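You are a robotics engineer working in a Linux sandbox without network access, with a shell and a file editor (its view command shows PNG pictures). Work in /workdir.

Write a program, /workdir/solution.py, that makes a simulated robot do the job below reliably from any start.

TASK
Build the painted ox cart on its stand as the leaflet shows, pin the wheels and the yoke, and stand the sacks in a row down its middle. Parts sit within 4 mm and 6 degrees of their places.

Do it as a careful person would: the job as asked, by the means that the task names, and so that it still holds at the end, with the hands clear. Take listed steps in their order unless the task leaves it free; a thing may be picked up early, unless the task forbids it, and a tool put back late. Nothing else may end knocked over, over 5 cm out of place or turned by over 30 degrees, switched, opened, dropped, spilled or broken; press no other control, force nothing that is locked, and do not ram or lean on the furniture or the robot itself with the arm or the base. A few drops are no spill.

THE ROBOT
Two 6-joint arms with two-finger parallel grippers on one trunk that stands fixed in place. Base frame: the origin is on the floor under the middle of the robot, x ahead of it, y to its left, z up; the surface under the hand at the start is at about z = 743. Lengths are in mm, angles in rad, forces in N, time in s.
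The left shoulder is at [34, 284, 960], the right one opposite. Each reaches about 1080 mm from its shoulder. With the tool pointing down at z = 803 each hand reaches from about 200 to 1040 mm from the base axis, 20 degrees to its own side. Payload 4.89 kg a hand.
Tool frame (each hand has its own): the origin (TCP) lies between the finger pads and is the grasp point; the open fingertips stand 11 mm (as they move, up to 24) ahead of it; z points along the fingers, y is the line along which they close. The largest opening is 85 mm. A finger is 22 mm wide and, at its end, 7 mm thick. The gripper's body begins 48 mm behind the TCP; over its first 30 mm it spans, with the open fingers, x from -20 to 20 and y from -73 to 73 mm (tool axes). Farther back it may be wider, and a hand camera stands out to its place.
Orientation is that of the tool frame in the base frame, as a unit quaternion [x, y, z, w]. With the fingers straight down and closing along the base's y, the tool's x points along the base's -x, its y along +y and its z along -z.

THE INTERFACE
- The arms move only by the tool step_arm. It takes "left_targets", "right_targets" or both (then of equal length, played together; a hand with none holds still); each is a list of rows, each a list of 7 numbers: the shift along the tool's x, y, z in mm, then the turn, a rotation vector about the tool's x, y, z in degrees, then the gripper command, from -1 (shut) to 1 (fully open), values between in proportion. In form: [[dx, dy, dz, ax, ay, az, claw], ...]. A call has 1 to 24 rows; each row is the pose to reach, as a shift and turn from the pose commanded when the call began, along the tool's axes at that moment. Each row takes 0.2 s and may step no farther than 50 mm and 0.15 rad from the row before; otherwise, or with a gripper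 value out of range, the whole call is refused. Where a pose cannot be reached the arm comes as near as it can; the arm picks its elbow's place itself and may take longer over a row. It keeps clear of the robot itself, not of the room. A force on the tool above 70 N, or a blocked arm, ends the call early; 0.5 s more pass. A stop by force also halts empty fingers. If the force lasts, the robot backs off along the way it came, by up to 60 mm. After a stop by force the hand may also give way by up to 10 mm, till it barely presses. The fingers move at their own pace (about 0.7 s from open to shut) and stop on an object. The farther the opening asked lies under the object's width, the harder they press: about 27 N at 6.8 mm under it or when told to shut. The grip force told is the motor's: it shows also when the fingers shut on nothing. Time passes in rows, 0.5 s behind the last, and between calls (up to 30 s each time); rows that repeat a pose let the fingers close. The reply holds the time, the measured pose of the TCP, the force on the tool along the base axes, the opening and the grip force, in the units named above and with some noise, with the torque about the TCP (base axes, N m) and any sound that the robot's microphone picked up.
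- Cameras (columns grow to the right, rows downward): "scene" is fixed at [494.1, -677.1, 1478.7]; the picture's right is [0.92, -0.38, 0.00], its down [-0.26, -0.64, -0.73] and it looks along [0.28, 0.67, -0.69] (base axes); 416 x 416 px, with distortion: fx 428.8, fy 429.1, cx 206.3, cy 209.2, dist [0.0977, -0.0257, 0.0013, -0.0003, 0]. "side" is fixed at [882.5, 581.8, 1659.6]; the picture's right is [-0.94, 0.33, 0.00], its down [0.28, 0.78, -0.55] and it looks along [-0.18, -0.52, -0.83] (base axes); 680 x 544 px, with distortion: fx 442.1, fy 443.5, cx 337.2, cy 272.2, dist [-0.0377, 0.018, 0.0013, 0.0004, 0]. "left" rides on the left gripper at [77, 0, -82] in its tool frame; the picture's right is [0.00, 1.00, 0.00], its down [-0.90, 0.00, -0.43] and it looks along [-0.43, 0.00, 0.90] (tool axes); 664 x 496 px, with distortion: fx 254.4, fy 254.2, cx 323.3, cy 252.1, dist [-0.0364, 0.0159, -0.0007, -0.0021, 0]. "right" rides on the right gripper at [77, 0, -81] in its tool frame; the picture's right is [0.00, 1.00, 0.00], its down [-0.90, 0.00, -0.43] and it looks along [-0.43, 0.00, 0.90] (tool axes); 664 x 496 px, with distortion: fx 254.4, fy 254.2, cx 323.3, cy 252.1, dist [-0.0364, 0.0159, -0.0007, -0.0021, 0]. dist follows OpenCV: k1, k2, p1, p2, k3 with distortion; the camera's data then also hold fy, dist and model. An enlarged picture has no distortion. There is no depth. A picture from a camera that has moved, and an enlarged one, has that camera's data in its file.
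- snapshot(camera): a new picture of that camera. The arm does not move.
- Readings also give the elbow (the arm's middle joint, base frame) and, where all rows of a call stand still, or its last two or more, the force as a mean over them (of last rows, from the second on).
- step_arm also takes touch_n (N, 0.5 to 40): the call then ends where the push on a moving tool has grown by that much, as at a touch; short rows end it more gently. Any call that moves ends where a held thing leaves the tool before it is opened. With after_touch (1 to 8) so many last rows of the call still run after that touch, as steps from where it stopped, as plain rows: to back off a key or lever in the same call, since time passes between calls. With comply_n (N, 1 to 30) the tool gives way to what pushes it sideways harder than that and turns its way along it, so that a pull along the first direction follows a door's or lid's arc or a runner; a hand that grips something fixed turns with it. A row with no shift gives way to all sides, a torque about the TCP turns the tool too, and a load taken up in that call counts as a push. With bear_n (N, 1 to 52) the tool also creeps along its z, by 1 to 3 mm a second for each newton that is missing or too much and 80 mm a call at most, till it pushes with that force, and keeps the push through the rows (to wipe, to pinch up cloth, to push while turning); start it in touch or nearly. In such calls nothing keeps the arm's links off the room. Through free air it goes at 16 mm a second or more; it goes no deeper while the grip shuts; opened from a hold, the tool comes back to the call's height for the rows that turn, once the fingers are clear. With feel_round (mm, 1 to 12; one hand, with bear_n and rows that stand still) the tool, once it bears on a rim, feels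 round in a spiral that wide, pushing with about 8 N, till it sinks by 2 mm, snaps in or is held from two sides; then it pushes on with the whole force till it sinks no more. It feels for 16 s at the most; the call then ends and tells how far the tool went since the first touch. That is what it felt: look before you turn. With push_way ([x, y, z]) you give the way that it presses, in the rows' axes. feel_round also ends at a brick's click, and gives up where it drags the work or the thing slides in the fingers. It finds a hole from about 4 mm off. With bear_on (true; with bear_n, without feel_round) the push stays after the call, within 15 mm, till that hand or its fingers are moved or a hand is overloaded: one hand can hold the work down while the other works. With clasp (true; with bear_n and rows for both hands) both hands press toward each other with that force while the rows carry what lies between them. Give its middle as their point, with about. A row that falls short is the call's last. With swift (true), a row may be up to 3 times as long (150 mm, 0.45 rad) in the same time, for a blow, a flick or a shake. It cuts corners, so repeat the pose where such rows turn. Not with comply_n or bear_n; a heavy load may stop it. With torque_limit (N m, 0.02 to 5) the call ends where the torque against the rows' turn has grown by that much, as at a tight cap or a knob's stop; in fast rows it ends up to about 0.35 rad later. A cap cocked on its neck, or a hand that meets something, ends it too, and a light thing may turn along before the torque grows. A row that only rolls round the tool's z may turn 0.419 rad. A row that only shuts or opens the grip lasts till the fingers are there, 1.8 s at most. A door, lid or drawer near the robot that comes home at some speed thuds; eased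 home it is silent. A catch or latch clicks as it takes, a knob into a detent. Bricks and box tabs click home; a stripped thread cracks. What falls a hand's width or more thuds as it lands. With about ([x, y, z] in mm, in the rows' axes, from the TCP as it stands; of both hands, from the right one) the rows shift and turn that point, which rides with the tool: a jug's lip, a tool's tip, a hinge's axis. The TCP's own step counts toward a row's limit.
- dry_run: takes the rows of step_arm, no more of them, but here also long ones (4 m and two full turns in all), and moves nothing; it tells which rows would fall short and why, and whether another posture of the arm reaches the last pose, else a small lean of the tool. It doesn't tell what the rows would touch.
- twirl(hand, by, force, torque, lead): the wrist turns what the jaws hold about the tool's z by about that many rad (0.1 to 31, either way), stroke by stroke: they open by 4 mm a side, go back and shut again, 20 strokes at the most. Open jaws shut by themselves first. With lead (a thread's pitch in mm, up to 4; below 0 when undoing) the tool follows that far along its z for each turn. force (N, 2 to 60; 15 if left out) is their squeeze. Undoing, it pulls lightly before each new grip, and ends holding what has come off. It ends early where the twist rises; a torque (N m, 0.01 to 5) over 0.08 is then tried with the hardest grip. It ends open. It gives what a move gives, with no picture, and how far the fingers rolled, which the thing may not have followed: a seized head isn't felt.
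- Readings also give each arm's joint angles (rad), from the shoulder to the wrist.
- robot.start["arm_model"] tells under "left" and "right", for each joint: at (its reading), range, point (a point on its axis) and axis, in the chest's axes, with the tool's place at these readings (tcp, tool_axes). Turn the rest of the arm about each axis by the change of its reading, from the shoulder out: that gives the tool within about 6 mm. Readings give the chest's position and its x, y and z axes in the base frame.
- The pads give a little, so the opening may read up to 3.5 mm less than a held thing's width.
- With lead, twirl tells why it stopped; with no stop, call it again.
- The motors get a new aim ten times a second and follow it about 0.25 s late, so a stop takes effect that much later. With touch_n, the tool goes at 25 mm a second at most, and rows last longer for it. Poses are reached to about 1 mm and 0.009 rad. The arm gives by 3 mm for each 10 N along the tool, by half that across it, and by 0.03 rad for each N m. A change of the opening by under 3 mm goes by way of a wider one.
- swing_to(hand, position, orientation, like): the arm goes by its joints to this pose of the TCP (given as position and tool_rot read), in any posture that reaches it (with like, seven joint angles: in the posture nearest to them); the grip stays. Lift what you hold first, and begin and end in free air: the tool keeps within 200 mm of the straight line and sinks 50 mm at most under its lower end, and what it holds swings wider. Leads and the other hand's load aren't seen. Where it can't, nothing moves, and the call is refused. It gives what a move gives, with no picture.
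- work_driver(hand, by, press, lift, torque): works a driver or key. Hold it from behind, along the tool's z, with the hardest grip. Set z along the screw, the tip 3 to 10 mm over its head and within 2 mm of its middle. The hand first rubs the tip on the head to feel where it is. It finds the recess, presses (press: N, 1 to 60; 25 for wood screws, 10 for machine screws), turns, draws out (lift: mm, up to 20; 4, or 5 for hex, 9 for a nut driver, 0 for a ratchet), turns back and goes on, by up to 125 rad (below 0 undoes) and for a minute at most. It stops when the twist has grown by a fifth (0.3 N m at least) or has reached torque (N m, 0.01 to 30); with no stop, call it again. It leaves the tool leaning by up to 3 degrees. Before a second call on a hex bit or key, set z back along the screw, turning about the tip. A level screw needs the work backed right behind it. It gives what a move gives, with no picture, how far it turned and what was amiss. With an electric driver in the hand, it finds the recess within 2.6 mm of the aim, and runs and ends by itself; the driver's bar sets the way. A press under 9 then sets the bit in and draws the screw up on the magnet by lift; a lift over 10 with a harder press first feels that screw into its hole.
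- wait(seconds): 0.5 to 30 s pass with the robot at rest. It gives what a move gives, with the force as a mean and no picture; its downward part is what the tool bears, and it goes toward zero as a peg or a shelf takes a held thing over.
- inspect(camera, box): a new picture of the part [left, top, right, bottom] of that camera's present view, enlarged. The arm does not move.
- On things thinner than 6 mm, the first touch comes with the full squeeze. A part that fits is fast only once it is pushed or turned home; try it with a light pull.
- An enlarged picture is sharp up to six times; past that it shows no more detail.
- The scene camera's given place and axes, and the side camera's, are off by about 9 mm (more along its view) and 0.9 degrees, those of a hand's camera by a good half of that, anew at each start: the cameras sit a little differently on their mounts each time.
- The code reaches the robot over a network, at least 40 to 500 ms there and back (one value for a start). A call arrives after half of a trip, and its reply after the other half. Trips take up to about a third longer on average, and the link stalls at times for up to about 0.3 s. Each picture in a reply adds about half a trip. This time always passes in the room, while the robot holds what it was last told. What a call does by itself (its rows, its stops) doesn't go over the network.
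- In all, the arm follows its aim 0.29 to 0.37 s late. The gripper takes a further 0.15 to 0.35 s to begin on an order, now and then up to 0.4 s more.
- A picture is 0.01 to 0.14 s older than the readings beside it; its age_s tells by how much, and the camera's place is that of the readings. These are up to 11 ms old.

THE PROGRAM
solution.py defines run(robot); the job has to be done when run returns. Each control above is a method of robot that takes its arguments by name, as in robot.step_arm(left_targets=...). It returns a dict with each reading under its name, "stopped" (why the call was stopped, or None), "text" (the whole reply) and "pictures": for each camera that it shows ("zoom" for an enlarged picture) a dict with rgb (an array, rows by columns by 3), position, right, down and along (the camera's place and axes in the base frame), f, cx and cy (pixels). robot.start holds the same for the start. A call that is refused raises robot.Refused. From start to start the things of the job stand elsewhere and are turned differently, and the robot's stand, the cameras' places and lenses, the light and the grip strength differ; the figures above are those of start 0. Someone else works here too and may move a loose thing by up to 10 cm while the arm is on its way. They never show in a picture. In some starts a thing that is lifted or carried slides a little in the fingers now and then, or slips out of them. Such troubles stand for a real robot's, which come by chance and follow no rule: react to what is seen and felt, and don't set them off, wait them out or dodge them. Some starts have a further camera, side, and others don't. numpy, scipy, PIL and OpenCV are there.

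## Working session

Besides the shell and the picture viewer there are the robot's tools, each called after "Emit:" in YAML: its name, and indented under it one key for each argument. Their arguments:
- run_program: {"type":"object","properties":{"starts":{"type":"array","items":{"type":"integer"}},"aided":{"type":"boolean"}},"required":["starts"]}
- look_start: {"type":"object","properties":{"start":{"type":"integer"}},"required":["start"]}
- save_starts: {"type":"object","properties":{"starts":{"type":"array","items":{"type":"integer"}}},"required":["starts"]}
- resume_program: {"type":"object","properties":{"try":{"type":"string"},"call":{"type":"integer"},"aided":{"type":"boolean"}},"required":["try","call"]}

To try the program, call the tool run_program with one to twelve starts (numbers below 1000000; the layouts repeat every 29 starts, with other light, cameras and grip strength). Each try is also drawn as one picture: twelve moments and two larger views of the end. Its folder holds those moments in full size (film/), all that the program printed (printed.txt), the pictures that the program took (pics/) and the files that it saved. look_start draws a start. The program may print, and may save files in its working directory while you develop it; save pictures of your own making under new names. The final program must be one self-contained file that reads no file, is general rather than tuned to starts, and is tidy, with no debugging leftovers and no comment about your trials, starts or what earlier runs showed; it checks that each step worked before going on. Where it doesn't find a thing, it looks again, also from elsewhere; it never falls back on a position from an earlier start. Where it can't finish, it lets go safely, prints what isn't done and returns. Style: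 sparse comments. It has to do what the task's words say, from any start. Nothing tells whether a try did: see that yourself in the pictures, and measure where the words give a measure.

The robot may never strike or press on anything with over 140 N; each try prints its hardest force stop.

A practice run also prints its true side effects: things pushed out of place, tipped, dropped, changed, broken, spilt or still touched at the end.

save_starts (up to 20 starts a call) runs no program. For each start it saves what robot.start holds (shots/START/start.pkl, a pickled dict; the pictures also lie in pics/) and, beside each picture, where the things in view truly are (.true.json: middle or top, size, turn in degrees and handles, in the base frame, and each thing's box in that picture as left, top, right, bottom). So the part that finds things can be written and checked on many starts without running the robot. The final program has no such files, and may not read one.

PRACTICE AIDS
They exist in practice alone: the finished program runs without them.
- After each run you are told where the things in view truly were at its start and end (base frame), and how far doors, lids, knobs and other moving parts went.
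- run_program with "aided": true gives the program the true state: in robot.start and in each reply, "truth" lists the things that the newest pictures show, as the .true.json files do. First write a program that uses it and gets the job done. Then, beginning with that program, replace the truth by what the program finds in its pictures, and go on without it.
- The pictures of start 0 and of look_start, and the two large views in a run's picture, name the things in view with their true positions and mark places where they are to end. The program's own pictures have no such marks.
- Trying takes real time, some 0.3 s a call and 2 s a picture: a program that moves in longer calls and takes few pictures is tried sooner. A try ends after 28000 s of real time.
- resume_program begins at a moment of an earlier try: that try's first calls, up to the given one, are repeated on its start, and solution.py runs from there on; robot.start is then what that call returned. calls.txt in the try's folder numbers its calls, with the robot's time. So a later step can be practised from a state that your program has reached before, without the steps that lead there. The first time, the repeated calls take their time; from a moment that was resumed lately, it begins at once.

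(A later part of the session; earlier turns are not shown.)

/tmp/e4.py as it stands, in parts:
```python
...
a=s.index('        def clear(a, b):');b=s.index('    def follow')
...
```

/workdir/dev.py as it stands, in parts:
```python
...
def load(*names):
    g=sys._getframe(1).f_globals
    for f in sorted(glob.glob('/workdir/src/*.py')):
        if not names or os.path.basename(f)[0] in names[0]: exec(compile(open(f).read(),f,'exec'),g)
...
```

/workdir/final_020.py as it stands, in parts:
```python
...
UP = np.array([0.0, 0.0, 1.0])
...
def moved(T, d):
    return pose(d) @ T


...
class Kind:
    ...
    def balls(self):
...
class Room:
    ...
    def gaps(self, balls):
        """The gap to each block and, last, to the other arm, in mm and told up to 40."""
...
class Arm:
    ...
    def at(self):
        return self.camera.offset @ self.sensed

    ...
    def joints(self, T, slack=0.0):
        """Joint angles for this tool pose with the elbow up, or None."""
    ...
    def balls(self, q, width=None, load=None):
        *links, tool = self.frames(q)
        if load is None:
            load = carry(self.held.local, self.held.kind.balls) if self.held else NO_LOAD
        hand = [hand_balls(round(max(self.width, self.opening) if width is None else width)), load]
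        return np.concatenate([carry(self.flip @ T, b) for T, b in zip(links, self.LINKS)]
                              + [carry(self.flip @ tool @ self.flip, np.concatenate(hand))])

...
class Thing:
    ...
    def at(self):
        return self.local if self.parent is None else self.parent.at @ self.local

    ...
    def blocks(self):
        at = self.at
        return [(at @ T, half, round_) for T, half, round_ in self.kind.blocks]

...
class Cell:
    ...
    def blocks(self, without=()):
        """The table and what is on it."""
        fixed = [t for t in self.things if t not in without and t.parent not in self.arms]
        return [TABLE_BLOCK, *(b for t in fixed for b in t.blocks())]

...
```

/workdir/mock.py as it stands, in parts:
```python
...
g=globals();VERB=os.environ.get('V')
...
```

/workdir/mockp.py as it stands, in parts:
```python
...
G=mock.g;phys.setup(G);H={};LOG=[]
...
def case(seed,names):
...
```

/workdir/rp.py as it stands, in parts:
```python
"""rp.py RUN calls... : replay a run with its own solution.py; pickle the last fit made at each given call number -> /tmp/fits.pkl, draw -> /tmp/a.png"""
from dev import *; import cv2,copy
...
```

Emit:
run_program:
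  starts: [105,107,108,111,113,114,115,117,118,119,123,128]

```text
start 105: the program ran to its end; ended at 1117 s after 515 calls; force stops 0; side effects: none; picture: runs/020_start105/film.png
truly, at the start (base frame, mm): cart stand middle [833.0, -40.0, 803.0], turned -85.0 degrees; painted wheel middle [846.0, 289.0, 816.0], turned -3.0 degrees; brass pin middle [598.0, 1.0, 749.0], turned 177.0 degrees; cart side middle [838.0, 187.0, 791.0], turned -3.0 degrees; cart gate middle [743.0, 238.0, 794.0], turned -93.0 degrees; painted wheel middle [831.0, -383.0, 816.0], turned 160.0 degrees; brass pin middle [700.0, -299.0, 770.0], turned -110.0 degrees; cart side middle [864.0, -286.0, 791.0], turned -20.0 degrees; cart gate middle [756.0, -296.0, 794.0], turned -110.0 degrees; grooved stake middle [695.0, 316.0, 801.0], turned -93.0 degrees; grooved stake middle [686.0, 166.0, 801.0], turned -93.0 degrees; grooved stake middle [733.0, -208.0, 801.0], turned 70.0 degrees; grooved stake middle [682.0, -349.0, 801.0], turned 70.0 degrees; ox yoke middle [586.0, 306.0, 756.0], turned 110.0 degrees; brass pin middle [563.0, -123.0, 749.0], turned 75.0 degrees; little coffee sack middle [631.0, -73.0, 784.0], turned -133.0 degrees
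truly, at the end (base frame, mm): cart stand middle [795.0, -22.0, 803.0], turned -86.0 degrees; painted wheel middle [845.0, 56.0, 827.0], turned 3.0 degrees; brass pin middle [844.0, 77.0, 829.0], turned 1.0 degrees; cart side middle [847.0, 29.0, 893.0], turned 4.0 degrees; cart gate middle [920.0, -14.0, 896.0], turned 94.0 degrees; painted wheel middle [855.0, -94.0, 827.0], turned -177.0 degrees; brass pin middle [857.0, -115.0, 829.0], turned 138.0 degrees; cart side middle [854.0, -66.0, 893.0], turned 4.0 degrees; cart gate middle [780.0, -24.0, 896.0], turned -86.0 degrees; grooved stake middle [777.0, 24.0, 889.0], turned -86.0 degrees; grooved stake middle [917.0, 34.0, 889.0], turned -176.0 degrees; grooved stake middle [784.0, -71.0, 889.0], turned 4.0 degrees; grooved stake middle [923.0, -62.0, 889.0], turned 94.0 degrees; ox yoke middle [670.0, -31.0, 848.0], turned 94.0 degrees; brass pin middle [671.0, -31.0, 848.0], turned 171.0 degrees; little coffee sack middle [892.0, -16.0, 904.0], turned -141.0 degrees
The cart is built, pinned and loaded.

start 107: the program ran to its end; ended at 1254 s after 552 calls; force stops 0; side effects: none; picture: runs/020_start107/film.png
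truly, at the start (base frame, mm): cart stand middle [776.0, 4.0, 803.0], turned 88.0 degrees; painted wheel middle [891.0, 320.0, 816.0], turned -2.0 degrees; brass pin middle [656.0, 193.0, 749.0], turned -5.0 degrees; cart side middle [885.0, 218.0, 791.0], turned -3.0 degrees; cart gate middle [789.0, 268.0, 794.0], turned -93.0 degrees; painted wheel middle [866.0, -325.0, 816.0], turned -167.0 degrees; brass pin middle [711.0, -325.0, 770.0], turned -77.0 degrees; cart side middle [841.0, -225.0, 791.0], turned 13.0 degrees; cart gate middle [756.0, -292.0, 794.0], turned -77.0 degrees; grooved stake middle [741.0, 345.0, 801.0], turned -93.0 degrees; grooved stake middle [734.0, 195.0, 801.0], turned -93.0 degrees; grooved stake middle [688.0, -231.0, 801.0], turned 103.0 degrees; grooved stake middle [723.0, -377.0, 801.0], turned 103.0 degrees; ox yoke middle [816.0, 459.0, 756.0], turned -158.0 degrees; brass pin middle [901.0, 150.0, 749.0], turned 91.0 degrees; little coffee sack middle [579.0, -29.0, 784.0], turned -27.0 degrees
truly, at the end (base frame, mm): cart stand middle [776.0, 4.0, 803.0], turned 88.0 degrees; painted wheel middle [724.0, 81.0, 827.0], turned 178.0 degrees; brass pin middle [901.0, 0.0, 848.0], turned -17.0 degrees; cart side middle [723.0, 54.0, 893.0], turned -2.0 degrees; cart gate middle [791.0, 4.0, 896.0], turned 87.0 degrees; painted wheel middle [719.0, -69.0, 827.0], turned 179.0 degrees; brass pin middle [724.0, 102.0, 829.0], turned -167.0 degrees; cart side middle [720.0, -42.0, 893.0], turned -2.0 degrees; cart gate middle [651.0, 8.0, 896.0], turned 89.0 degrees; grooved stake middle [653.0, 56.0, 889.0], turned -92.0 degrees; grooved stake middle [793.0, 52.0, 889.0], turned 178.0 degrees; grooved stake middle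 [650.0, -40.0, 889.0], turned -2.0 degrees; grooved stake middle [789.0, -44.0, 889.0], turned 88.0 degrees; ox yoke middle [901.0, 0.0, 848.0], turned 88.0 degrees; brass pin middle [718.0, -90.0, 829.0], turned -166.0 degrees; little coffee sack middle [721.0, 6.0, 904.0], turned -59.0 degrees
Trying again: the grip on the pin is wrong.
Trying again: the sack is not where it was.
The cart is built, pinned and loaded.

start 108: the program ran to its end; ended at 990 s after 481 calls; force stops 0; side effects: none; picture: runs/020_start108/film.png
truly, at the start (base frame, mm): cart stand middle [777.0, 1.0, 803.0], turned -94.0 degrees; painted wheel middle [882.0, 353.0, 816.0], turned 12.0 degrees; brass pin middle [614.0, 325.0, 749.0], turned 12.0 degrees; cart side middle [900.0, 252.0, 791.0], turned 11.0 degrees; cart gate middle [795.0, 277.0, 794.0], turned -79.0 degrees; painted wheel middle [865.0, -308.0, 816.0], turned 179.0 degrees; brass pin middle [714.0, -272.0, 770.0], turned -90.0 degrees; cart side middle [864.0, -206.0, 791.0], turned 0.0 degrees; cart gate middle [766.0, -250.0, 794.0], turned -90.0 degrees; grooved stake middle [730.0, 341.0, 801.0], turned -79.0 degrees; grooved stake middle [759.0, 194.0, 801.0], turned -79.0 degrees; grooved stake middle [714.0, -175.0, 801.0], turned 90.0 degrees; grooved stake middle [713.0, -325.0, 801.0], turned 90.0 degrees; ox yoke middle [608.0, 214.0, 756.0], turned 143.0 degrees; brass pin middle [899.0, 196.0, 770.0], turned -140.0 degrees; little coffee sack middle [562.0, -70.0, 784.0], turned 133.0 degrees
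truly, at the end (base frame, mm): cart stand middle [777.0, 2.0, 803.0], turned -94.0 degrees; painted wheel middle [838.0, 73.0, 827.0], turned -5.0 degrees; brass pin middle [825.0, -98.0, 829.0], turned 156.0 degrees; cart side middle [835.0, 45.0, 893.0], turned -4.0 degrees; cart gate middle [763.0, 3.0, 896.0], turned -94.0 degrees; painted wheel middle [827.0, -77.0, 827.0], turned 176.0 degrees; brass pin middle [653.0, 10.0, 848.0], turned -5.0 degrees; cart side middle [829.0, -49.0, 893.0], turned -4.0 degrees; cart gate middle [902.0, -7.0, 896.0], turned 86.0 degrees; grooved stake middle [905.0, 41.0, 889.0], turned 177.0 degrees; grooved stake middle [766.0, 51.0, 889.0], turned -94.0 degrees; grooved stake middle [759.0, -45.0, 889.0], turned -4.0 degrees; grooved stake middle [899.0, -55.0, 889.0], turned 86.0 degrees; ox yoke middle [652.0, 10.0, 848.0], turned 86.0 degrees; brass pin middle [839.0, 93.0, 829.0], turned -141.0 degrees; little coffee sack middle [790.0, 1.0, 904.0], turned 156.0 degrees
The cart is built, pinned and loaded.

start 111: the program ran to its end; ended at 1079 s after 505 calls; force stops 0; side effects: none; picture: runs/020_start111/film.png
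truly, at the start (base frame, mm): cart stand middle [815.0, 78.0, 803.0], turned -91.0 degrees; painted wheel middle [821.0, 403.0, 816.0], turned 8.0 degrees; brass pin middle [573.0, 396.0, 749.0], turned 125.0 degrees; cart side middle [832.0, 301.0, 791.0], turned 7.0 degrees; cart gate middle [730.0, 333.0, 794.0], turned -83.0 degrees; painted wheel middle [871.0, -268.0, 816.0], turned 166.0 degrees; brass pin middle [632.0, -106.0, 749.0], turned 4.0 degrees; cart side middle [893.0, -168.0, 791.0], turned -13.0 degrees; cart gate middle [788.0, -189.0, 794.0], turned -103.0 degrees; grooved stake middle [669.0, 401.0, 801.0], turned -83.0 degrees; grooved stake middle [687.0, 252.0, 801.0], turned -83.0 degrees; grooved stake middle [754.0, -104.0, 801.0], turned 77.0 degrees; grooved stake middle [720.0, -250.0, 801.0], turned 77.0 degrees; ox yoke middle [579.0, 127.0, 756.0], turned -81.0 degrees; brass pin middle [574.0, 261.0, 749.0], turned -42.0 degrees; little coffee sack middle [568.0, -46.0, 784.0], turned 73.0 degrees
truly, at the end (base frame, mm): cart stand middle [776.0, 112.0, 803.0], turned -90.0 degrees; painted wheel middle [831.0, 187.0, 827.0], turned 179.0 degrees; brass pin middle [831.0, 208.0, 829.0], turned -4.0 degrees; cart side middle [831.0, 161.0, 893.0], turned 0.0 degrees; cart gate middle [901.0, 112.0, 896.0], turned 90.0 degrees; painted wheel middle [831.0, 37.0, 827.0], turned -179.0 degrees; brass pin middle [651.0, 113.0, 848.0], turned -175.0 degrees; cart side middle [830.0, 65.0, 893.0], turned 0.0 degrees; cart gate middle [760.0, 112.0, 896.0], turned 90.0 degrees; grooved stake middle [761.0, 160.0, 889.0], turned -90.0 degrees; grooved stake middle [901.0, 160.0, 889.0], turned -180.0 degrees; grooved stake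 middle [901.0, 64.0, 889.0], turned 89.0 degrees; grooved stake middle [761.0, 64.0, 889.0], turned 0.0 degrees; ox yoke middle [651.0, 113.0, 848.0], turned -90.0 degrees; brass pin middle [831.0, 17.0, 829.0], turned 176.0 degrees; little coffee sack middle [832.0, 112.0, 904.0], turned 90.0 degrees
Trying again: the stand is not where it was.
The cart is built, pinned and loaded.

start 113: the program ran to its end; ended at 1241 s after 552 calls; force stops 0; side effects: none; picture: runs/020_start113/film.png
truly, at the start (base frame, mm): cart stand middle [833.0, 115.0, 803.0], turned -93.0 degrees; painted wheel middle [814.0, 415.0, 816.0], turned 6.0 degrees; brass pin middle [624.0, 186.0, 749.0], turned 33.0 degrees; cart side middle [821.0, 312.0, 791.0], turned 5.0 degrees; cart gate middle [720.0, 349.0, 794.0], turned -85.0 degrees; painted wheel middle [880.0, -185.0, 816.0], turned -147.0 degrees; brass pin middle [540.0, -121.0, 749.0], turned 116.0 degrees; cart side middle [823.0, -100.0, 791.0], turned 33.0 degrees; cart gate middle [766.0, -192.0, 794.0], turned -57.0 degrees; grooved stake middle [661.0, 419.0, 801.0], turned -85.0 degrees; grooved stake middle [674.0, 269.0, 801.0], turned -85.0 degrees; grooved stake middle [681.0, -158.0, 801.0], turned 123.0 degrees; grooved stake middle [764.0, -283.0, 801.0], turned 123.0 degrees; ox yoke middle [588.0, 441.0, 756.0], turned -86.0 degrees; brass pin middle [716.0, 544.0, 749.0], turned 63.0 degrees; little coffee sack middle [570.0, -51.0, 784.0], turned 89.0 degrees
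truly, at the end (base frame, mm): cart stand middle [792.0, 116.0, 803.0], turned -93.0 degrees; painted wheel middle [850.0, 189.0, 827.0], turned -2.0 degrees; brass pin middle [842.0, 18.0, 829.0], turned -168.0 degrees; cart side middle [850.0, 161.0, 893.0], turned -3.0 degrees; cart gate middle [776.0, 118.0, 896.0], turned 87.0 degrees; painted wheel middle [843.0, 39.0, 827.0], turned 177.0 degrees; brass pin middle [666.0, 123.0, 848.0], turned 163.0 degrees; cart side middle [844.0, 66.0, 893.0], turned -3.0 degrees; cart gate middle [917.0, 110.0, 896.0], turned -93.0 degrees; grooved stake middle [779.0, 165.0, 889.0], turned -93.0 degrees; grooved stake middle [774.0, 69.0, 889.0], turned -3.0 degrees; grooved stake middle [914.0, 63.0, 889.0], turned 87.0 degrees; grooved stake middle [919.0, 158.0, 889.0], turned 177.0 degrees; ox yoke middle [667.0, 123.0, 848.0], turned 87.0 degrees; brass pin middle [851.0, 209.0, 829.0], turned -4.0 degrees; little coffee sack middle [889.0, 111.0, 904.0], turned 115.0 degrees
The cart is built, pinned and loaded.

start 114: the program ran to its end; ended at 1203 s after 534 calls; force stops 0; side effects: none; picture: runs/020_start114/film.png
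truly, at the start (base frame, mm): cart stand middle [784.0, 27.0, 803.0], turned -89.0 degrees; painted wheel middle [832.0, 312.0, 816.0], turned 1.0 degrees; brass pin middle [590.0, 188.0, 749.0], turned -31.0 degrees; cart side middle [830.0, 210.0, 791.0], turned 0.0 degrees; cart gate middle [732.0, 255.0, 794.0], turned -90.0 degrees; painted wheel middle [823.0, -259.0, 816.0], turned 179.0 degrees; brass pin middle [671.0, -223.0, 770.0], turned -90.0 degrees; cart side middle [822.0, -157.0, 791.0], turned 0.0 degrees; cart gate middle [724.0, -201.0, 794.0], turned -90.0 degrees; grooved stake middle [680.0, 330.0, 801.0], turned -90.0 degrees; grooved stake middle [680.0, 180.0, 801.0], turned -90.0 degrees; grooved stake middle [672.0, -126.0, 801.0], turned 90.0 degrees; grooved stake middle [671.0, -276.0, 801.0], turned 90.0 degrees; ox yoke middle [623.0, 338.0, 756.0], turned -95.0 degrees; brass pin middle [922.0, 183.0, 749.0], turned -150.0 degrees; little coffee sack middle [556.0, 21.0, 784.0], turned 74.0 degrees
truly, at the end (base frame, mm): cart stand middle [784.0, 27.0, 803.0], turned -89.0 degrees; painted wheel middle [837.0, 104.0, 827.0], turned 180.0 degrees; brass pin middle [841.0, -67.0, 829.0], turned -180.0 degrees; cart side middle [838.0, 76.0, 893.0], turned 1.0 degrees; cart gate middle [769.0, 27.0, 896.0], turned -89.0 degrees; painted wheel middle [841.0, -47.0, 827.0], turned 2.0 degrees; brass pin middle [659.0, 24.0, 848.0], turned 2.0 degrees; cart side middle [840.0, -19.0, 893.0], turned 1.0 degrees; cart gate middle [909.0, 30.0, 896.0], turned -89.0 degrees; grooved stake middle [908.0, 78.0, 889.0], turned -179.0 degrees; grooved stake middle [768.0, 75.0, 889.0], turned -89.0 degrees; grooved stake middle [770.0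, -21.0, 889.0], turned 1.0 degrees; grooved stake middle [910.0, -18.0, 889.0], turned 91.0 degrees; ox yoke middle [659.0, 24.0, 848.0], turned 91.0 degrees; brass pin middle [837.0, 125.0, 829.0], turned -12.0 degrees; little coffee sack middle [797.0, 27.0, 904.0], turned 100.0 degrees
Trying again: the grip on the pin is wrong.
The cart is built, pinned and loaded.

start 115: the program ran to its end; ended at 1211 s after 517 calls; force stops 0; side effects: none; picture: runs/020_start115/film.png
truly, at the start (base frame, mm): cart stand middle [737.0, -39.0, 803.0], turned -88.0 degrees; painted wheel middle [844.0, 260.0, 816.0], turned 0.0 degrees; brass pin middle [602.0, 140.0, 749.0], turned -26.0 degrees; cart side middle [842.0, 158.0, 791.0], turned 0.0 degrees; cart gate middle [744.0, 203.0, 794.0], turned -90.0 degrees; painted wheel middle [841.0, -357.0, 816.0], turned 178.0 degrees; brass pin middle [690.0, -318.0, 770.0], turned -91.0 degrees; cart side middle [841.0, -254.0, 791.0], turned -1.0 degrees; cart gate middle [742.0, -297.0, 794.0], turned -91.0 degrees; grooved stake middle [692.0, 278.0, 801.0], turned -90.0 degrees; grooved stake middle [692.0, 128.0, 801.0], turned -90.0 degrees; grooved stake middle [692.0, -221.0, 801.0], turned 89.0 degrees; grooved stake middle [689.0, -371.0, 801.0], turned 89.0 degrees; ox yoke middle [781.0, 427.0, 756.0], turned -153.0 degrees; brass pin middle [925.0, -93.0, 749.0], turned 39.0 degrees; little coffee sack middle [585.0, -206.0, 784.0], turned -118.0 degrees
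truly, at the end (base frame, mm): cart stand middle [737.0, -39.0, 803.0], turned -88.0 degrees; painted wheel middle [790.0, 38.0, 827.0], turned 2.0 degrees; brass pin middle [796.0, -133.0, 829.0], turned -173.0 degrees; cart side middle [790.0, 11.0, 893.0], turned 2.0 degrees; cart gate middle [722.0, -39.0, 896.0], turned -88.0 degrees; painted wheel middle [795.0, -112.0, 827.0], turned -178.0 degrees; brass pin middle [613.0, -44.0, 848.0], turned 32.0 degrees; cart side middle [795.0, -85.0, 893.0], turned 2.0 degrees; cart gate middle [862.0, -35.0, 896.0], turned 93.0 degrees; grooved stake middle [720.0, 9.0, 889.0], turned -87.0 degrees; grooved stake middle [724.0, -88.0, 889.0], turned 2.0 degrees; grooved stake middle [860.0, 14.0, 889.0], turned -178.0 degrees; grooved stake middle [864.0, -82.0, 889.0], turned 92.0 degrees; ox yoke middle [612.0, -44.0, 848.0], turned 92.0 degrees; brass pin middle [789.0, 59.0, 829.0], turned 18.0 degrees; little coffee sack middle [750.0, -39.0, 904.0], turned -133.0 degrees
The cart is built, pinned and loaded.

start 117: the program ran to its end; ended at 1104 s after 530 calls; force stops 0; side effects: none; picture: runs/020_start117/film.png
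truly, at the start (base frame, mm): cart stand middle [750.0, 10.0, 803.0], turned -90.0 degrees; painted wheel middle [873.0, 337.0, 816.0], turned -7.0 degrees; brass pin middle [946.0, 121.0, 749.0], turned -175.0 degrees; cart side middle [859.0, 235.0, 791.0], turned -7.0 degrees; cart gate middle [767.0, 293.0, 794.0], turned -97.0 degrees; painted wheel middle [902.0, -304.0, 816.0], turned -169.0 degrees; brass pin middle [747.0, -299.0, 770.0], turned -78.0 degrees; cart side middle [880.0, -204.0, 791.0], turned 12.0 degrees; cart gate middle [793.0, -267.0, 794.0], turned -78.0 degrees; grooved stake middle [725.0, 374.0, 801.0], turned -97.0 degrees; grooved stake middle [706.0, 225.0, 801.0], turned -97.0 degrees; grooved stake middle [727.0, -204.0, 801.0], turned 102.0 degrees; grooved stake middle [757.0, -351.0, 801.0], turned 102.0 degrees; ox yoke middle [568.0, 147.0, 756.0], turned -80.0 degrees; brass pin middle [949.0, 46.0, 749.0], turned 33.0 degrees; little coffee sack middle [658.0, -182.0, 784.0], turned 172.0 degrees
truly, at the end (base frame, mm): cart stand middle [750.0, 10.0, 803.0], turned -90.0 degrees; painted wheel middle [805.0, 85.0, 827.0], turned -1.0 degrees; brass pin middle [805.0, 105.0, 829.0], turned 1.0 degrees; cart side middle [805.0, 57.0, 893.0], turned 0.0 degrees; cart gate middle [875.0, 9.0, 896.0], turned 90.0 degrees; painted wheel middle [805.0, -66.0, 828.0], turned -179.0 degrees; brass pin middle [625.0, 10.0, 848.0], turned 15.0 degrees; cart side middle [805.0, -38.0, 893.0], turned 0.0 degrees; cart gate middle [735.0, 10.0, 896.0], turned 91.0 degrees; grooved stake middle [735.0, -38.0, 889.0], turned 0.0 degrees; grooved stake middle [735.0, 58.0, 889.0], turned -92.0 degrees; grooved stake middle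 [875.0, 57.0, 889.0], turned 180.0 degrees; grooved stake middle [875.0, -39.0, 889.0], turned 89.0 degrees; ox yoke middle [626.0, 10.0, 848.0], turned -90.0 degrees; brass pin middle [805.0, -86.0, 829.0], turned 163.0 degrees; little coffee sack middle [763.0, 10.0, 904.0], turned -152.0 degrees
The cart is built, pinned and loaded.

start 118: the program ran to its end; ended at 1258 s after 540 calls; force stops 0; side effects: none; picture: runs/020_start118/film.png
truly, at the start (base frame, mm): cart stand middle [768.0, 1.0, 803.0], turned -88.0 degrees; painted wheel middle [842.0, 349.0, 816.0], turned 19.0 degrees; brass pin middle [576.0, 101.0, 749.0], turned 40.0 degrees; cart side middle [873.0, 251.0, 791.0], turned 18.0 degrees; cart gate middle [766.0, 263.0, 794.0], turned -72.0 degrees; painted wheel middle [857.0, -325.0, 816.0], turned 177.0 degrees; brass pin middle [550.0, -233.0, 749.0], turned 142.0 degrees; cart side middle [860.0, -223.0, 791.0], turned -2.0 degrees; cart gate middle [760.0, -264.0, 794.0], turned -92.0 degrees; grooved stake middle [693.0, 318.0, 801.0], turned -72.0 degrees; grooved stake middle [740.0, 175.0, 801.0], turned -72.0 degrees; grooved stake middle [712.0, -186.0, 801.0], turned 88.0 degrees; grooved stake middle [705.0, -336.0, 801.0], turned 88.0 degrees; ox yoke middle [606.0, 304.0, 756.0], turned -108.0 degrees; brass pin middle [527.0, 21.0, 749.0], turned 27.0 degrees; little coffee sack middle [597.0, -173.0, 784.0], turned -104.0 degrees
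truly, at the end (base frame, mm): cart stand middle [769.0, 0.0, 803.0], turned -89.0 degrees; painted wheel middle [822.0, 77.0, 827.0], turned 1.0 degrees; brass pin middle [643.0, -2.0, 848.0], turned -159.0 degrees; cart side middle [823.0, 50.0, 893.0], turned 1.0 degrees; cart gate middle [894.0, 3.0, 896.0], turned 92.0 degrees; painted wheel middle [826.0, -73.0, 827.0], turned -179.0 degrees; brass pin middle [821.0, 98.0, 829.0], turned 20.0 degrees; cart side middle [825.0, -46.0, 893.0], turned 1.0 degrees; cart gate middle [753.0, 0.0, 896.0], turned -88.0 degrees; grooved stake middle [892.0, 51.0, 889.0], turned -178.0 degrees; grooved stake middle [752.0, 48.0, 889.0], turned -89.0 degrees; grooved stake middle [755.0, -48.0, 889.0], turned 2.0 degrees; grooved stake middle [895.0, -44.0, 889.0], turned 91.0 degrees; ox yoke middle [644.0, -3.0, 848.0], turned -89.0 degrees; brass pin middle [826.0, -94.0, 829.0], turned 167.0 degrees; little coffee sack middle [782.0, 1.0, 904.0], turned -68.0 degrees
Trying again: the pin cannot be put there as it is held.
The cart is built, pinned and loaded.

start 119: the program ran to its end; ended at 1203 s after 556 calls; force stops 0; side effects: none; picture: runs/020_start119/film.png
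truly, at the start (base frame, mm): cart stand middle [785.0, -46.0, 803.0], turned -92.0 degrees; painted wheel middle [831.0, 277.0, 816.0], turned 0.0 degrees; brass pin middle [821.0, 102.0, 749.0], turned 93.0 degrees; cart side middle [829.0, 175.0, 791.0], turned 0.0 degrees; cart gate middle [731.0, 221.0, 794.0], turned -90.0 degrees; painted wheel middle [858.0, -370.0, 816.0], turned 174.0 degrees; brass pin middle [710.0, -321.0, 770.0], turned -95.0 degrees; cart side middle [866.0, -268.0, 791.0], turned -5.0 degrees; cart gate middle [764.0, -304.0, 794.0], turned -95.0 degrees; grooved stake middle [680.0, 296.0, 801.0], turned -90.0 degrees; grooved stake middle [679.0, 146.0, 801.0], turned -90.0 degrees; grooved stake middle [719.0, -225.0, 801.0], turned 85.0 degrees; grooved stake middle [706.0, -374.0, 801.0], turned 85.0 degrees; ox yoke middle [591.0, 126.0, 756.0], turned 82.0 degrees; brass pin middle [923.0, 179.0, 749.0], turned 177.0 degrees; little coffee sack middle [587.0, -47.0, 784.0], turned 72.0 degrees
truly, at the end (base frame, mm): cart stand middle [785.0, -46.0, 803.0], turned -92.0 degrees; painted wheel middle [842.0, 27.0, 827.0], turned -2.0 degrees; brass pin middle [836.0, -144.0, 829.0], turned -164.0 degrees; cart side middle [841.0, 0.0, 893.0], turned -2.0 degrees; cart gate middle [769.0, -45.0, 896.0], turned 88.0 degrees; painted wheel middle [837.0, -123.0, 827.0], turned 178.0 degrees; brass pin middle [660.0, -42.0, 848.0], turned -42.0 degrees; cart side middle [838.0, -96.0, 893.0], turned -2.0 degrees; cart gate middle [910.0, -51.0, 896.0], turned 88.0 degrees; grooved stake middle [772.0, 3.0, 889.0], turned -93.0 degrees; grooved stake middle [911.0, -3.0, 889.0], turned 177.0 degrees; grooved stake middle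 [768.0, -93.0, 889.0], turned -3.0 degrees; grooved stake middle [908.0, -99.0, 889.0], turned 88.0 degrees; ox yoke middle [660.0, -41.0, 848.0], turned 88.0 degrees; brass pin middle [843.0, 48.0, 829.0], turned 14.0 degrees; little coffee sack middle [882.0, -50.0, 904.0], turned 45.0 degrees
Trying again: the pin is not where it was.
The cart is built, pinned and loaded.

start 123: the program ran to its end; ended at 1010 s after 499 calls; force stops 0; side effects: none; picture: runs/020_start123/film.png
truly, at the start (base frame, mm): cart stand middle [796.0, 52.0, 803.0], turned -87.0 degrees; painted wheel middle [835.0, 383.0, 816.0], turned -3.0 degrees; brass pin middle [606.0, 3.0, 749.0], turned -87.0 degrees; cart side middle [827.0, 281.0, 791.0], turned -4.0 degrees; cart gate middle [732.0, 332.0, 794.0], turned -94.0 degrees; painted wheel middle [894.0, -253.0, 816.0], turned -172.0 degrees; brass pin middle [739.0, -240.0, 770.0], turned -82.0 degrees; cart side middle [878.0, -152.0, 791.0], turned 8.0 degrees; cart gate middle [788.0, -210.0, 794.0], turned -82.0 degrees; grooved stake middle [684.0, 410.0, 801.0], turned -94.0 degrees; grooved stake middle [675.0, 260.0, 801.0], turned -94.0 degrees; grooved stake middle [725.0, -144.0, 801.0], turned 98.0 degrees; grooved stake middle [747.0, -292.0, 801.0], turned 98.0 degrees; ox yoke middle [588.0, 423.0, 756.0], turned 105.0 degrees; brass pin middle [872.0, 196.0, 749.0], turned 75.0 degrees; little coffee sack middle [596.0, -117.0, 784.0], turned 17.0 degrees
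truly, at the end (base frame, mm): cart stand middle [796.0, 52.0, 803.0], turned -87.0 degrees; painted wheel middle [846.0, 130.0, 827.0], turned 5.0 degrees; brass pin middle [856.0, -41.0, 829.0], turned -179.0 degrees; cart side middle [848.0, 103.0, 893.0], turned 3.0 degrees; cart gate middle [920.0, 59.0, 896.0], turned 94.0 degrees; painted wheel middle [855.0, -20.0, 827.0], turned -178.0 degrees; brass pin middle [671.0, 44.0, 848.0], turned 4.0 degrees; cart side middle [853.0, 8.0, 893.0], turned 3.0 degrees; cart gate middle [781.0, 51.0, 896.0], turned 93.0 degrees; grooved stake middle [918.0, 107.0, 889.0], turned -177.0 degrees; grooved stake middle [778.0, 99.0, 889.0], turned -86.0 degrees; grooved stake middle [923.0, 11.0, 889.0], turned 93.0 degrees; grooved stake middle [784.0, 3.0, 889.0], turned 4.0 degrees; ox yoke middle [671.0, 44.0, 848.0], turned 93.0 degrees; brass pin middle [845.0, 151.0, 829.0], turned 18.0 degrees; little coffee sack middle [851.0, 55.0, 904.0], turned 65.0 degrees
The cart is built, pinned and loaded.

start 128: the program ran to its end; ended at 1085 s after 505 calls; force stops 0; side effects: none; picture: runs/020_start128/film.png
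truly, at the start (base frame, mm): cart stand middle [693.0, -90.0, 803.0], turned 84.0 degrees; painted wheel middle [831.0, 213.0, 816.0], turned 1.0 degrees; brass pin middle [695.0, 306.0, 749.0], turned -2.0 degrees; cart side middle [830.0, 110.0, 791.0], turned 0.0 degrees; cart gate middle [732.0, 155.0, 794.0], turned -90.0 degrees; painted wheel middle [902.0, -415.0, 816.0], turned 177.0 degrees; brass pin middle [753.0, -372.0, 770.0], turned -93.0 degrees; cart side middle [906.0, -312.0, 791.0], turned -3.0 degrees; cart gate middle [806.0, -352.0, 794.0], turned -93.0 degrees; grooved stake middle [680.0, 230.0, 801.0], turned -90.0 degrees; grooved stake middle [680.0, 80.0, 801.0], turned -90.0 degrees; grooved stake middle [757.0, -275.0, 801.0], turned 87.0 degrees; grooved stake middle [750.0, -425.0, 801.0], turned 87.0 degrees; ox yoke middle [584.0, 198.0, 756.0], turned -104.0 degrees; brass pin middle [896.0, 290.0, 749.0], turned -6.0 degrees; little coffee sack middle [660.0, -285.0, 784.0], turned -7.0 degrees
truly, at the end (base frame, mm): cart stand middle [693.0, -90.0, 803.0], turned 84.0 degrees; painted wheel middle [645.0, -10.0, 827.0], turned 173.0 degrees; brass pin middle [647.0, 11.0, 829.0], turned -2.0 degrees; cart side middle [642.0, -37.0, 893.0], turned -6.0 degrees; cart gate middle [568.0, -78.0, 896.0], turned -96.0 degrees; painted wheel middle [631.0, -160.0, 827.0], turned -5.0 degrees; brass pin middle [629.0, -180.0, 829.0], turned 174.0 degrees; cart side middle [634.0, -132.0, 893.0], turned -6.0 degrees; cart gate middle [707.0, -92.0, 896.0], turned 85.0 degrees; grooved stake middle [573.0, -31.0, 889.0], turned -96.0 degrees; grooved stake middle [564.0, -126.0, 889.0], turned -6.0 degrees; grooved stake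 middle [703.0, -139.0, 889.0], turned 84.0 degrees; grooved stake middle [712.0, -44.0, 889.0], turned 174.0 degrees; ox yoke middle [818.0, -103.0, 848.0], turned -96.0 degrees; brass pin middle [818.0, -103.0, 848.0], turned -23.0 degrees; little coffee sack middle [638.0, -84.0, 904.0], turned 0.0 degrees
Trying again: the pin cannot be put there as it is held.
The cart is built, pinned and loaded.
```

```bash
cd /workdir; ls runs/020_start105 runs/020_start105/film; cat /tmp/mp600.txt | awk '{print $4}' | sort | uniq -c; grep FAIL /tmp/mp600.txt | cut -c1-420; ls runs/020_start105/pics | head -5; cat runs/020_start105/printed.txt
```

```text
runs/020_start105:
calls.txt
film
film.png
pics
printed.txt
solution.py

runs/020_start105/film:
00_0s.png
01_76s.png
02_106s.png
03_150s.png
04_191s.png
05_279s.png
06_352s.png
07_494s.png
08_612s.png
09_845s.png
10_996s.png
11_1117s.png
      2 FAIL
    114 ok
     13 pin
703 L28 side FAIL 124s cpu206 [[787 -16 866.] z[ 0.7 -0.7 0 ]] HINDER side take:ld hand hand hand hand letgo letgo letgo letgo letgo letgo !{'no clear way for the left arm': 4, 'there is no place to set the side down': 6}
728 L21 sack FAIL 327s cpu89 [[813 12 892.] z[-0.7 0.4 0.6]] HINDER sack DRAG30 [[819 -21 883.] z[-1  0.3 -0 ]] HINDER sack DRAG30 [[825 16 883.] z[-1  0.3 -0 ]] HINDER sack DRAG30 [[822 -11 883.] z[-1  0.3 -0 ]] HINDER sack DRAG30 [[819 -3 883.] z[-0.9 0.3 -0 ]] !{'no way is found to take up a sack': 10}
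000_left.json
000_left.png
000_right.json
000_right.png
000_scene.json
The cart is built, pinned and loaded.
```

View /workdir/runs/020_start107/film.png

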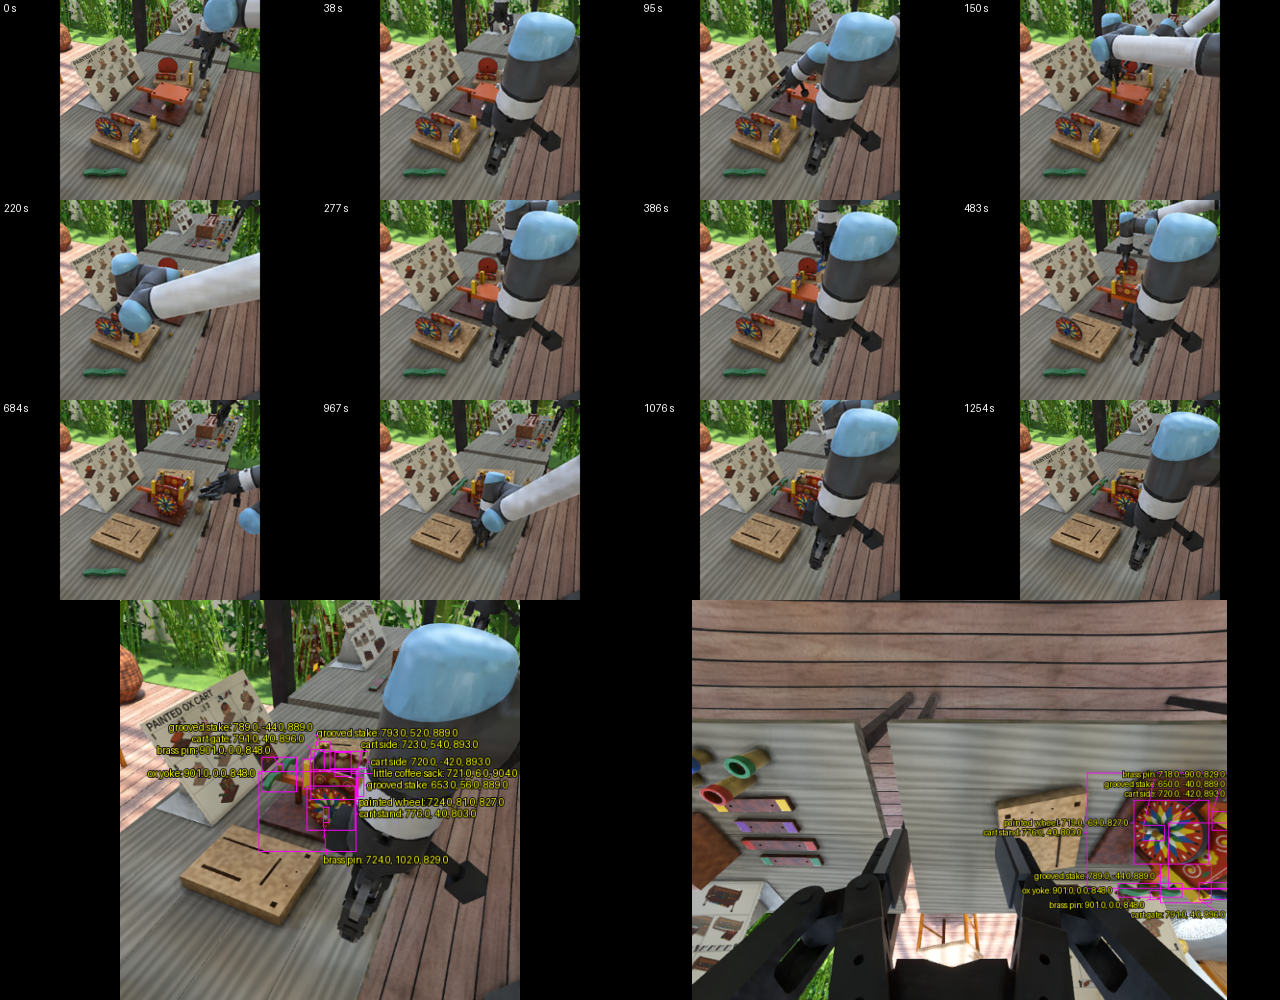

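```bash
cd /workdir; ls runs/020_start105/pics | tail -8; tail -12 runs/020_start105/calls.txt | cut -c1-200; cat > last.py <<'EOF'
"""last.py RUN: the steepest of the last four pictures of each try"""
import sys,glob,json,cv2,numpy as np
I=[]
for d in sorted(glob.glob(f'runs/{sys.argv[1]}_start*')):
    fs=sorted(glob.glob(d+'/pics/*.png'),key=lambda f:int(f.split('/')[-1].split('_')[0]))[-4:]
    def steep(f):
        j=json.load(open(f[:-4]+'.json'));return j['along'][2]
    f=min(fs,key=steep);im=cv2.resize(cv2.imread(f),(440,330));cv2.putText(im,d.split('start')[1],(8,24),0,.8,(0,255,255),2);I.append(im)
I+=[np.zeros_like(I[0])]*(-len(I)%4)
cv2.imwrite('/tmp/a.png',np.vstack([np.hstack(I[k:k+4]) for k in range(0,len(I),4)]))
EOF
./py last.py 020
```

```text
555_zoom.json
555_zoom.png
557_zoom.json
557_zoom.png
559_zoom.json
559_zoom.png
561_zoom.json
561_zoom.png
504 1085.8 s step_arm
505 1086.0 s inspect
506 1088.7 s step_arm
507 1088.8 s inspect
508 1093.7 s step_arm
509 1093.8 s inspect
510 1100.0 s step_arm
511 1100.2 s inspect
512 1106.8 s step_arm
513 1108.3 s step_arm
514 1114.0 s step_arm
515 1116.5 s step_arm
```

View /tmp/a.png

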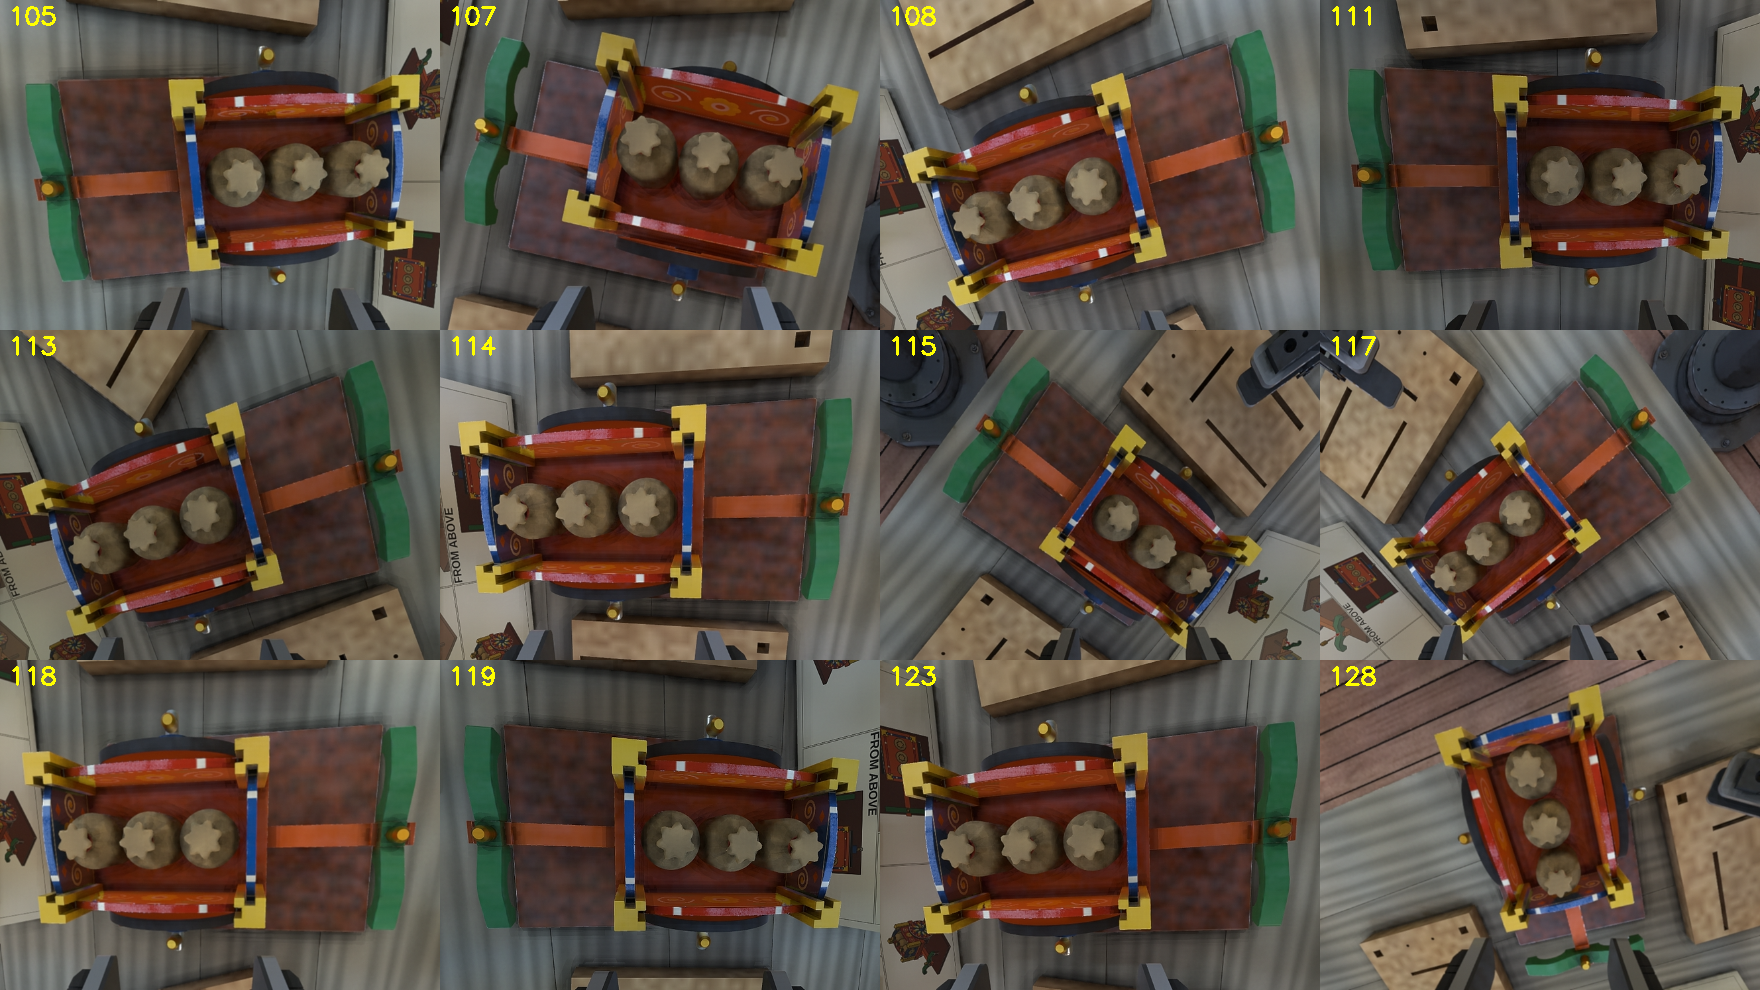

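```bash
cd /workdir; cat > /tmp/d7.py <<'EOF'
from mockp import *
import mockp
B_=G['Builder'];wt=B_.way_to
def way_to(self,arm,goal):
    r=wt(self,arm,goal)
    if r is None:
        room=self.room(arm);names=['table']+[t.kind.name for t in self.things if t.parent not in self.arms for b in t.blocks()]+['arm']
        o=[]
        for h in range(0,91,10):
            q=arm.joints(moved(arm.at,h*UP));g=room.gaps(arm.balls(q));o.append(f'{names[g.argmin()]}{g.min():.1f}')
        print(arm.name,arm.at[:3,3].round(),o);raise SystemExit
    return r
B_.way_to=way_to
for seed in sys.argv[1:]:
    try: case(int(seed),[])
    except SystemExit: pass
EOF
P=1 ./py /tmp/d7.py 703; cat drops.py; grep -c . /tmp/mp600.txt; grep -i "hinder\|DRAG\|RESCUE\|!" /tmp/mp600.txt | cut -c1-260
```

```text
Trying again: dropped.
left [811.   2. 919.] ['gate0.7', 'gate0.7', 'gate0.7', 'gate0.7', 'stake4.5', 'stake13.6', 'stake23.3', 'stake33.2', 'table40.0', 'table40.0']
# ---- dev harness: lets parts fall on purpose, to test the recovery
_H={'rng':None,'due':False,'done':[]}
_SHARE={'stake':.4,'gate':.6,'side':.5,'wheel':.6,'pin':.5,'yoke':.8,'sack':.5}
_fill=Builder.fill
def _f(self,seat):
    if _H['rng'] is None: _H['rng']=np.random.default_rng(int(abs(self.robot.start['left_position'][0])*10))
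    if seat in _H['done']: return True
    _H['done'].append(seat);_H['due']=_H['rng'].random()<_SHARE[seat.kind.name]
    if not _fill(self,seat): note('FAILED SEAT',seat.kind.name)
    return True
Builder.fill=_f
_follow=Arm.follow
def _fo(self,stops):
    if not(self.held and _H['due']): return _follow(self,stops)
    _H['due']=False
    qs=[q for a,b in zip(stops,stops[1:]) for q in self.between(a,b,24,6.5)];k=int(_H['rng'].uniform(0,1)*len(qs))+1
    poses=[self.tool(q) for q in (qs+qs[-1:]*4)[:k+3]]
    if len(poses)>12: self.run(poses[:-12]);poses=poses[-12:]
    o=self.at;claw=min(2*(self.width+22)/OPEN-1,1)
    rows=[[*map(float,untwist(inv(o)@T)),claw if i>=len(poses)-4 else -1] for i,T in enumerate(poses)]
    self.read(self.robot.step_arm(**{self.name+'_targets':rows}));note('DROP',self.held.kind.name,k,len(qs),self.held.centre)
    raise Mishap('dropped on purpose')
Arm.follow=_fo
134
600 L8 stake ok 140s cpu7 [[ 753 -212 785.] z[0.2 1 0 ]] take:rRESCUE put [[ 756 -524 753.] z[0.7 0.7 0 ]] take:rD
602 L5 gate ok 250s cpu68 [[850 -55 866.] z[-1 -0.2 0 ]] take:rd hand hand hand hand letgo [[ 830 -485 746.] z[ 0 -1 0.]] take:rd hand put !{'no clear way for the right arm': 4}
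606 L20 yoke pin ok 154s cpu31 put [[618 305 751.] z[-0 0 -1.]] take:lRESCUE hand put
608 L10 wheel ok 234s cpu24 [[769 -24 794.] z[-0.5 -0.6 0.7]] HINDER wheel DRAG30 [[749 -7 762.] z[ 0 -0 1.]] HINDER wheel take:lRESCUE[-58.  14.   0.] put [[ 590 -350 748.] z[-0 -0 1.]] take:rD
610 L13 gate ok 259s cpu36 [[ 775 -107 755.] z[0 0.9 0.3]] DRAG60 [[ 723 -136 746.] z[0 1 0.]] DRAG30 [[ 694 -144 746.] z[0.1 1 0 ]] DRAG30 [[ 665 -151 746.] z[0.1 1 0 ]] take:ld hand put
611 L24 yoke ok 127s cpu6 [[692 75 857.] z[ 0.2 -0.3 0.9]] HINDER yoke take:lD
625 L10 side ok 228s cpu81 [[860 186 760.] z[-0.1 1 -0 ]] DRAG210 [[650 186 760.] z[-0.1 1 -0 ]] take:ld hand put
639 L25 sack ok 723s cpu83 [[851 -72 883.] z[ 0.2 1 -0 ]] HINDER sack DRAG30 [[819 -71 883.] z[ 0.2 1 -0 ]] HINDER sack DRAG30 [[846 -71 883.] z[ 0.2 1 -0 ]] HINDER sack DRAG30 [[814 -70 883.] z[ 0.1 1 -0 ]] HINDER sack DRAG30 [[846 -71 883.] z[0.2 1 0 ]]
640 L28 wheel ok 113s cpu7 [[811 72 825.] z[0.3 0.8 0.6]] HINDER wheel take:lD
642 L6 wheel ok 179s cpu9 [[822 295 794.] z[-0 -0 -1.]] HINDER wheel take:rd hand put
655 L6 side ok 189s cpu46 [[808 207 760.] z[ 0.2 1 -0 ]] DRAG150 [[658 207 760.] z[ 0.2 1 -0 ]] take:ld hand put
660 L12 side ok 194s cpu43 [[621 -99 899.] z[ 0.3 1 -0 ]] HINDER side take:rd hand put
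666 L25 yoke ok 138s cpu8 [[673 -12 821.] z[-0.1 0.7 0.7]] HINDER yoke take:rD
670 L9 stake ok 134s cpu9 [[ 777 -119 775.] z[ 0.8 0.6 -0.2]] take:rRESCUE[-28.  11.   0.] hand put
673 L25 sack ok 173s cpu22 [[ 723 -186 763.] z[-0.9 -0.4 -0 ]] take:rRESCUE hand put
674 L19 gate ok 113s cpu7 [[704 -33 891.] z[-0 -0 1.]] HINDER gate take:lD
679 L18 gate ok 170s cpu39 [[770 187 800.] z[ 0.5 -0.2 0.8]] DRAG60 [[726 164 778.] z[ 0.9 -0.4 0 ]] take:ld hand put
682 L22 side ok 224s cpu37 [[860 -19 758.] z[ 0.3 -0.9 -0.3]] DRAG210 [[650 -19 757.] z[ 0.3 -0.9 -0.3]] take:rd hand put
686 L27 wheel ok 192s cpu9 [[ 749 -101 793.] z[ 0 -0.5 -0.9]] HINDER wheel take:ld hand put
690 L20 sack ok 167s cpu16 [[724 17 894.] z[0.4 0.6 0.7]] HINDER sack take:lRESCUE put [[609 410 772.] z[ 0 -0 1.]] take:lD
701 L2 sack ok 191s cpu32 [[790 20 894.] z[-0.7 0.2 0.7]] HINDER sack DRAG150 [[685 -63 777.] z[ 1 -0.3 -0 ]] take:rD
703 L28 side FAIL 124s cpu206 [[787 -16 866.] z[ 0.7 -0.7 0 ]] HINDER side take:ld hand hand hand hand letgo letgo letgo letgo letgo letgo !{'no clear way for the left arm': 4, 'there is no place to set the side down': 6}
704 L19 side ok 179s cpu26 [[784 65 862.] z[-0.5 0.4 -0.8]] HINDER side take:ld hand put
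705 L6 side ok 258s cpu42 [[829 256 773.] z[-0 -0.6 -0.8]] DRAG30 [[857 249 768.] z[ 0 -0.8 -0.6]] DRAG150 [[707 249 767.] z[-0 -0.8 -0.6]] DRAG100 [[607 252 763.] z[-0 -0.9 -0.4]] take:rd hand put
708 L11 side ok 115s cpu8 [[863 86 933.] z[0.4 0.7 0.6]] HINDER side take:lD
709 L23 wheel pin ok 217s cpu49 [[805 -13 869.] z[-0.9 0.3 0 ]] DRAG60 [[857 18 869.] z[-0.9 0.3 0 ]] take:rd put [[ 839 -522 749.] z[-0.7 0.7 0 ]] take:rD
710 L11 stake ok 149s cpu9 [[629 445 757.] z[-0.9 0.5 0 ]] take:lRESCUE put [[ 581 -150 753.] z[-1 0 -0.]] take:rD
714 L27 wheel ok 146s cpu11 [[853 179 780.] z[ 0 -0 1.]] HINDER wheel take:lRESCUE[60. -7.  0.] put [[830 530 748.] z[0 0 1.]] take:lD
716 L11 sack ok 122s cpu10 [[889 44 892.] z[0 0 1.]] HINDER sack take:lD
717 L0 wheel ok 177s cpu12 [[ 809 -104 793.] z[-0.6 -0.4 0.7]] HINDER wheel take:lRESCUE[-30.  -1.   0.] put [[590 430 748.] z[0 0 1.]] take:rD
726 L1 gate ok 234s cpu38 [[803 150 746.] z[0.2 1 0 ]] DRAG100 [[703 150 746.] z[0.2 1 0 ]] DRAG60 [[645 166 746.] z[0.2 1 0 ]] take:rd hand put
727 L2 side ok 174s cpu32 [[827 -72 856.] z[-0.2 -0.8 -0.5]] HINDER side take:rd hand put
728 L21 sack FAIL 327s cpu89 [[813 12 892.] z[-0.7 0.4 0.6]] HINDER sack DRAG30 [[819 -21 883.] z[-1  0.3 -0 ]] HINDER sack DRAG30 [[825 16 883.] z[-1  0.3 -0 ]] HINDER sack DRAG30 [[822 -11 883.] z[-1  0.3 -0 ]] HINDER sack DRAG30 [[819 -3 883.] z[-0.9 0.3 -0
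732 L3 wheel pin ok 144s cpu26 put [[951 184 749.] z[0.1 1 0 ]] DRAG30 [[931 163 749.] z[0.1 1 0 ]] take:rD
```

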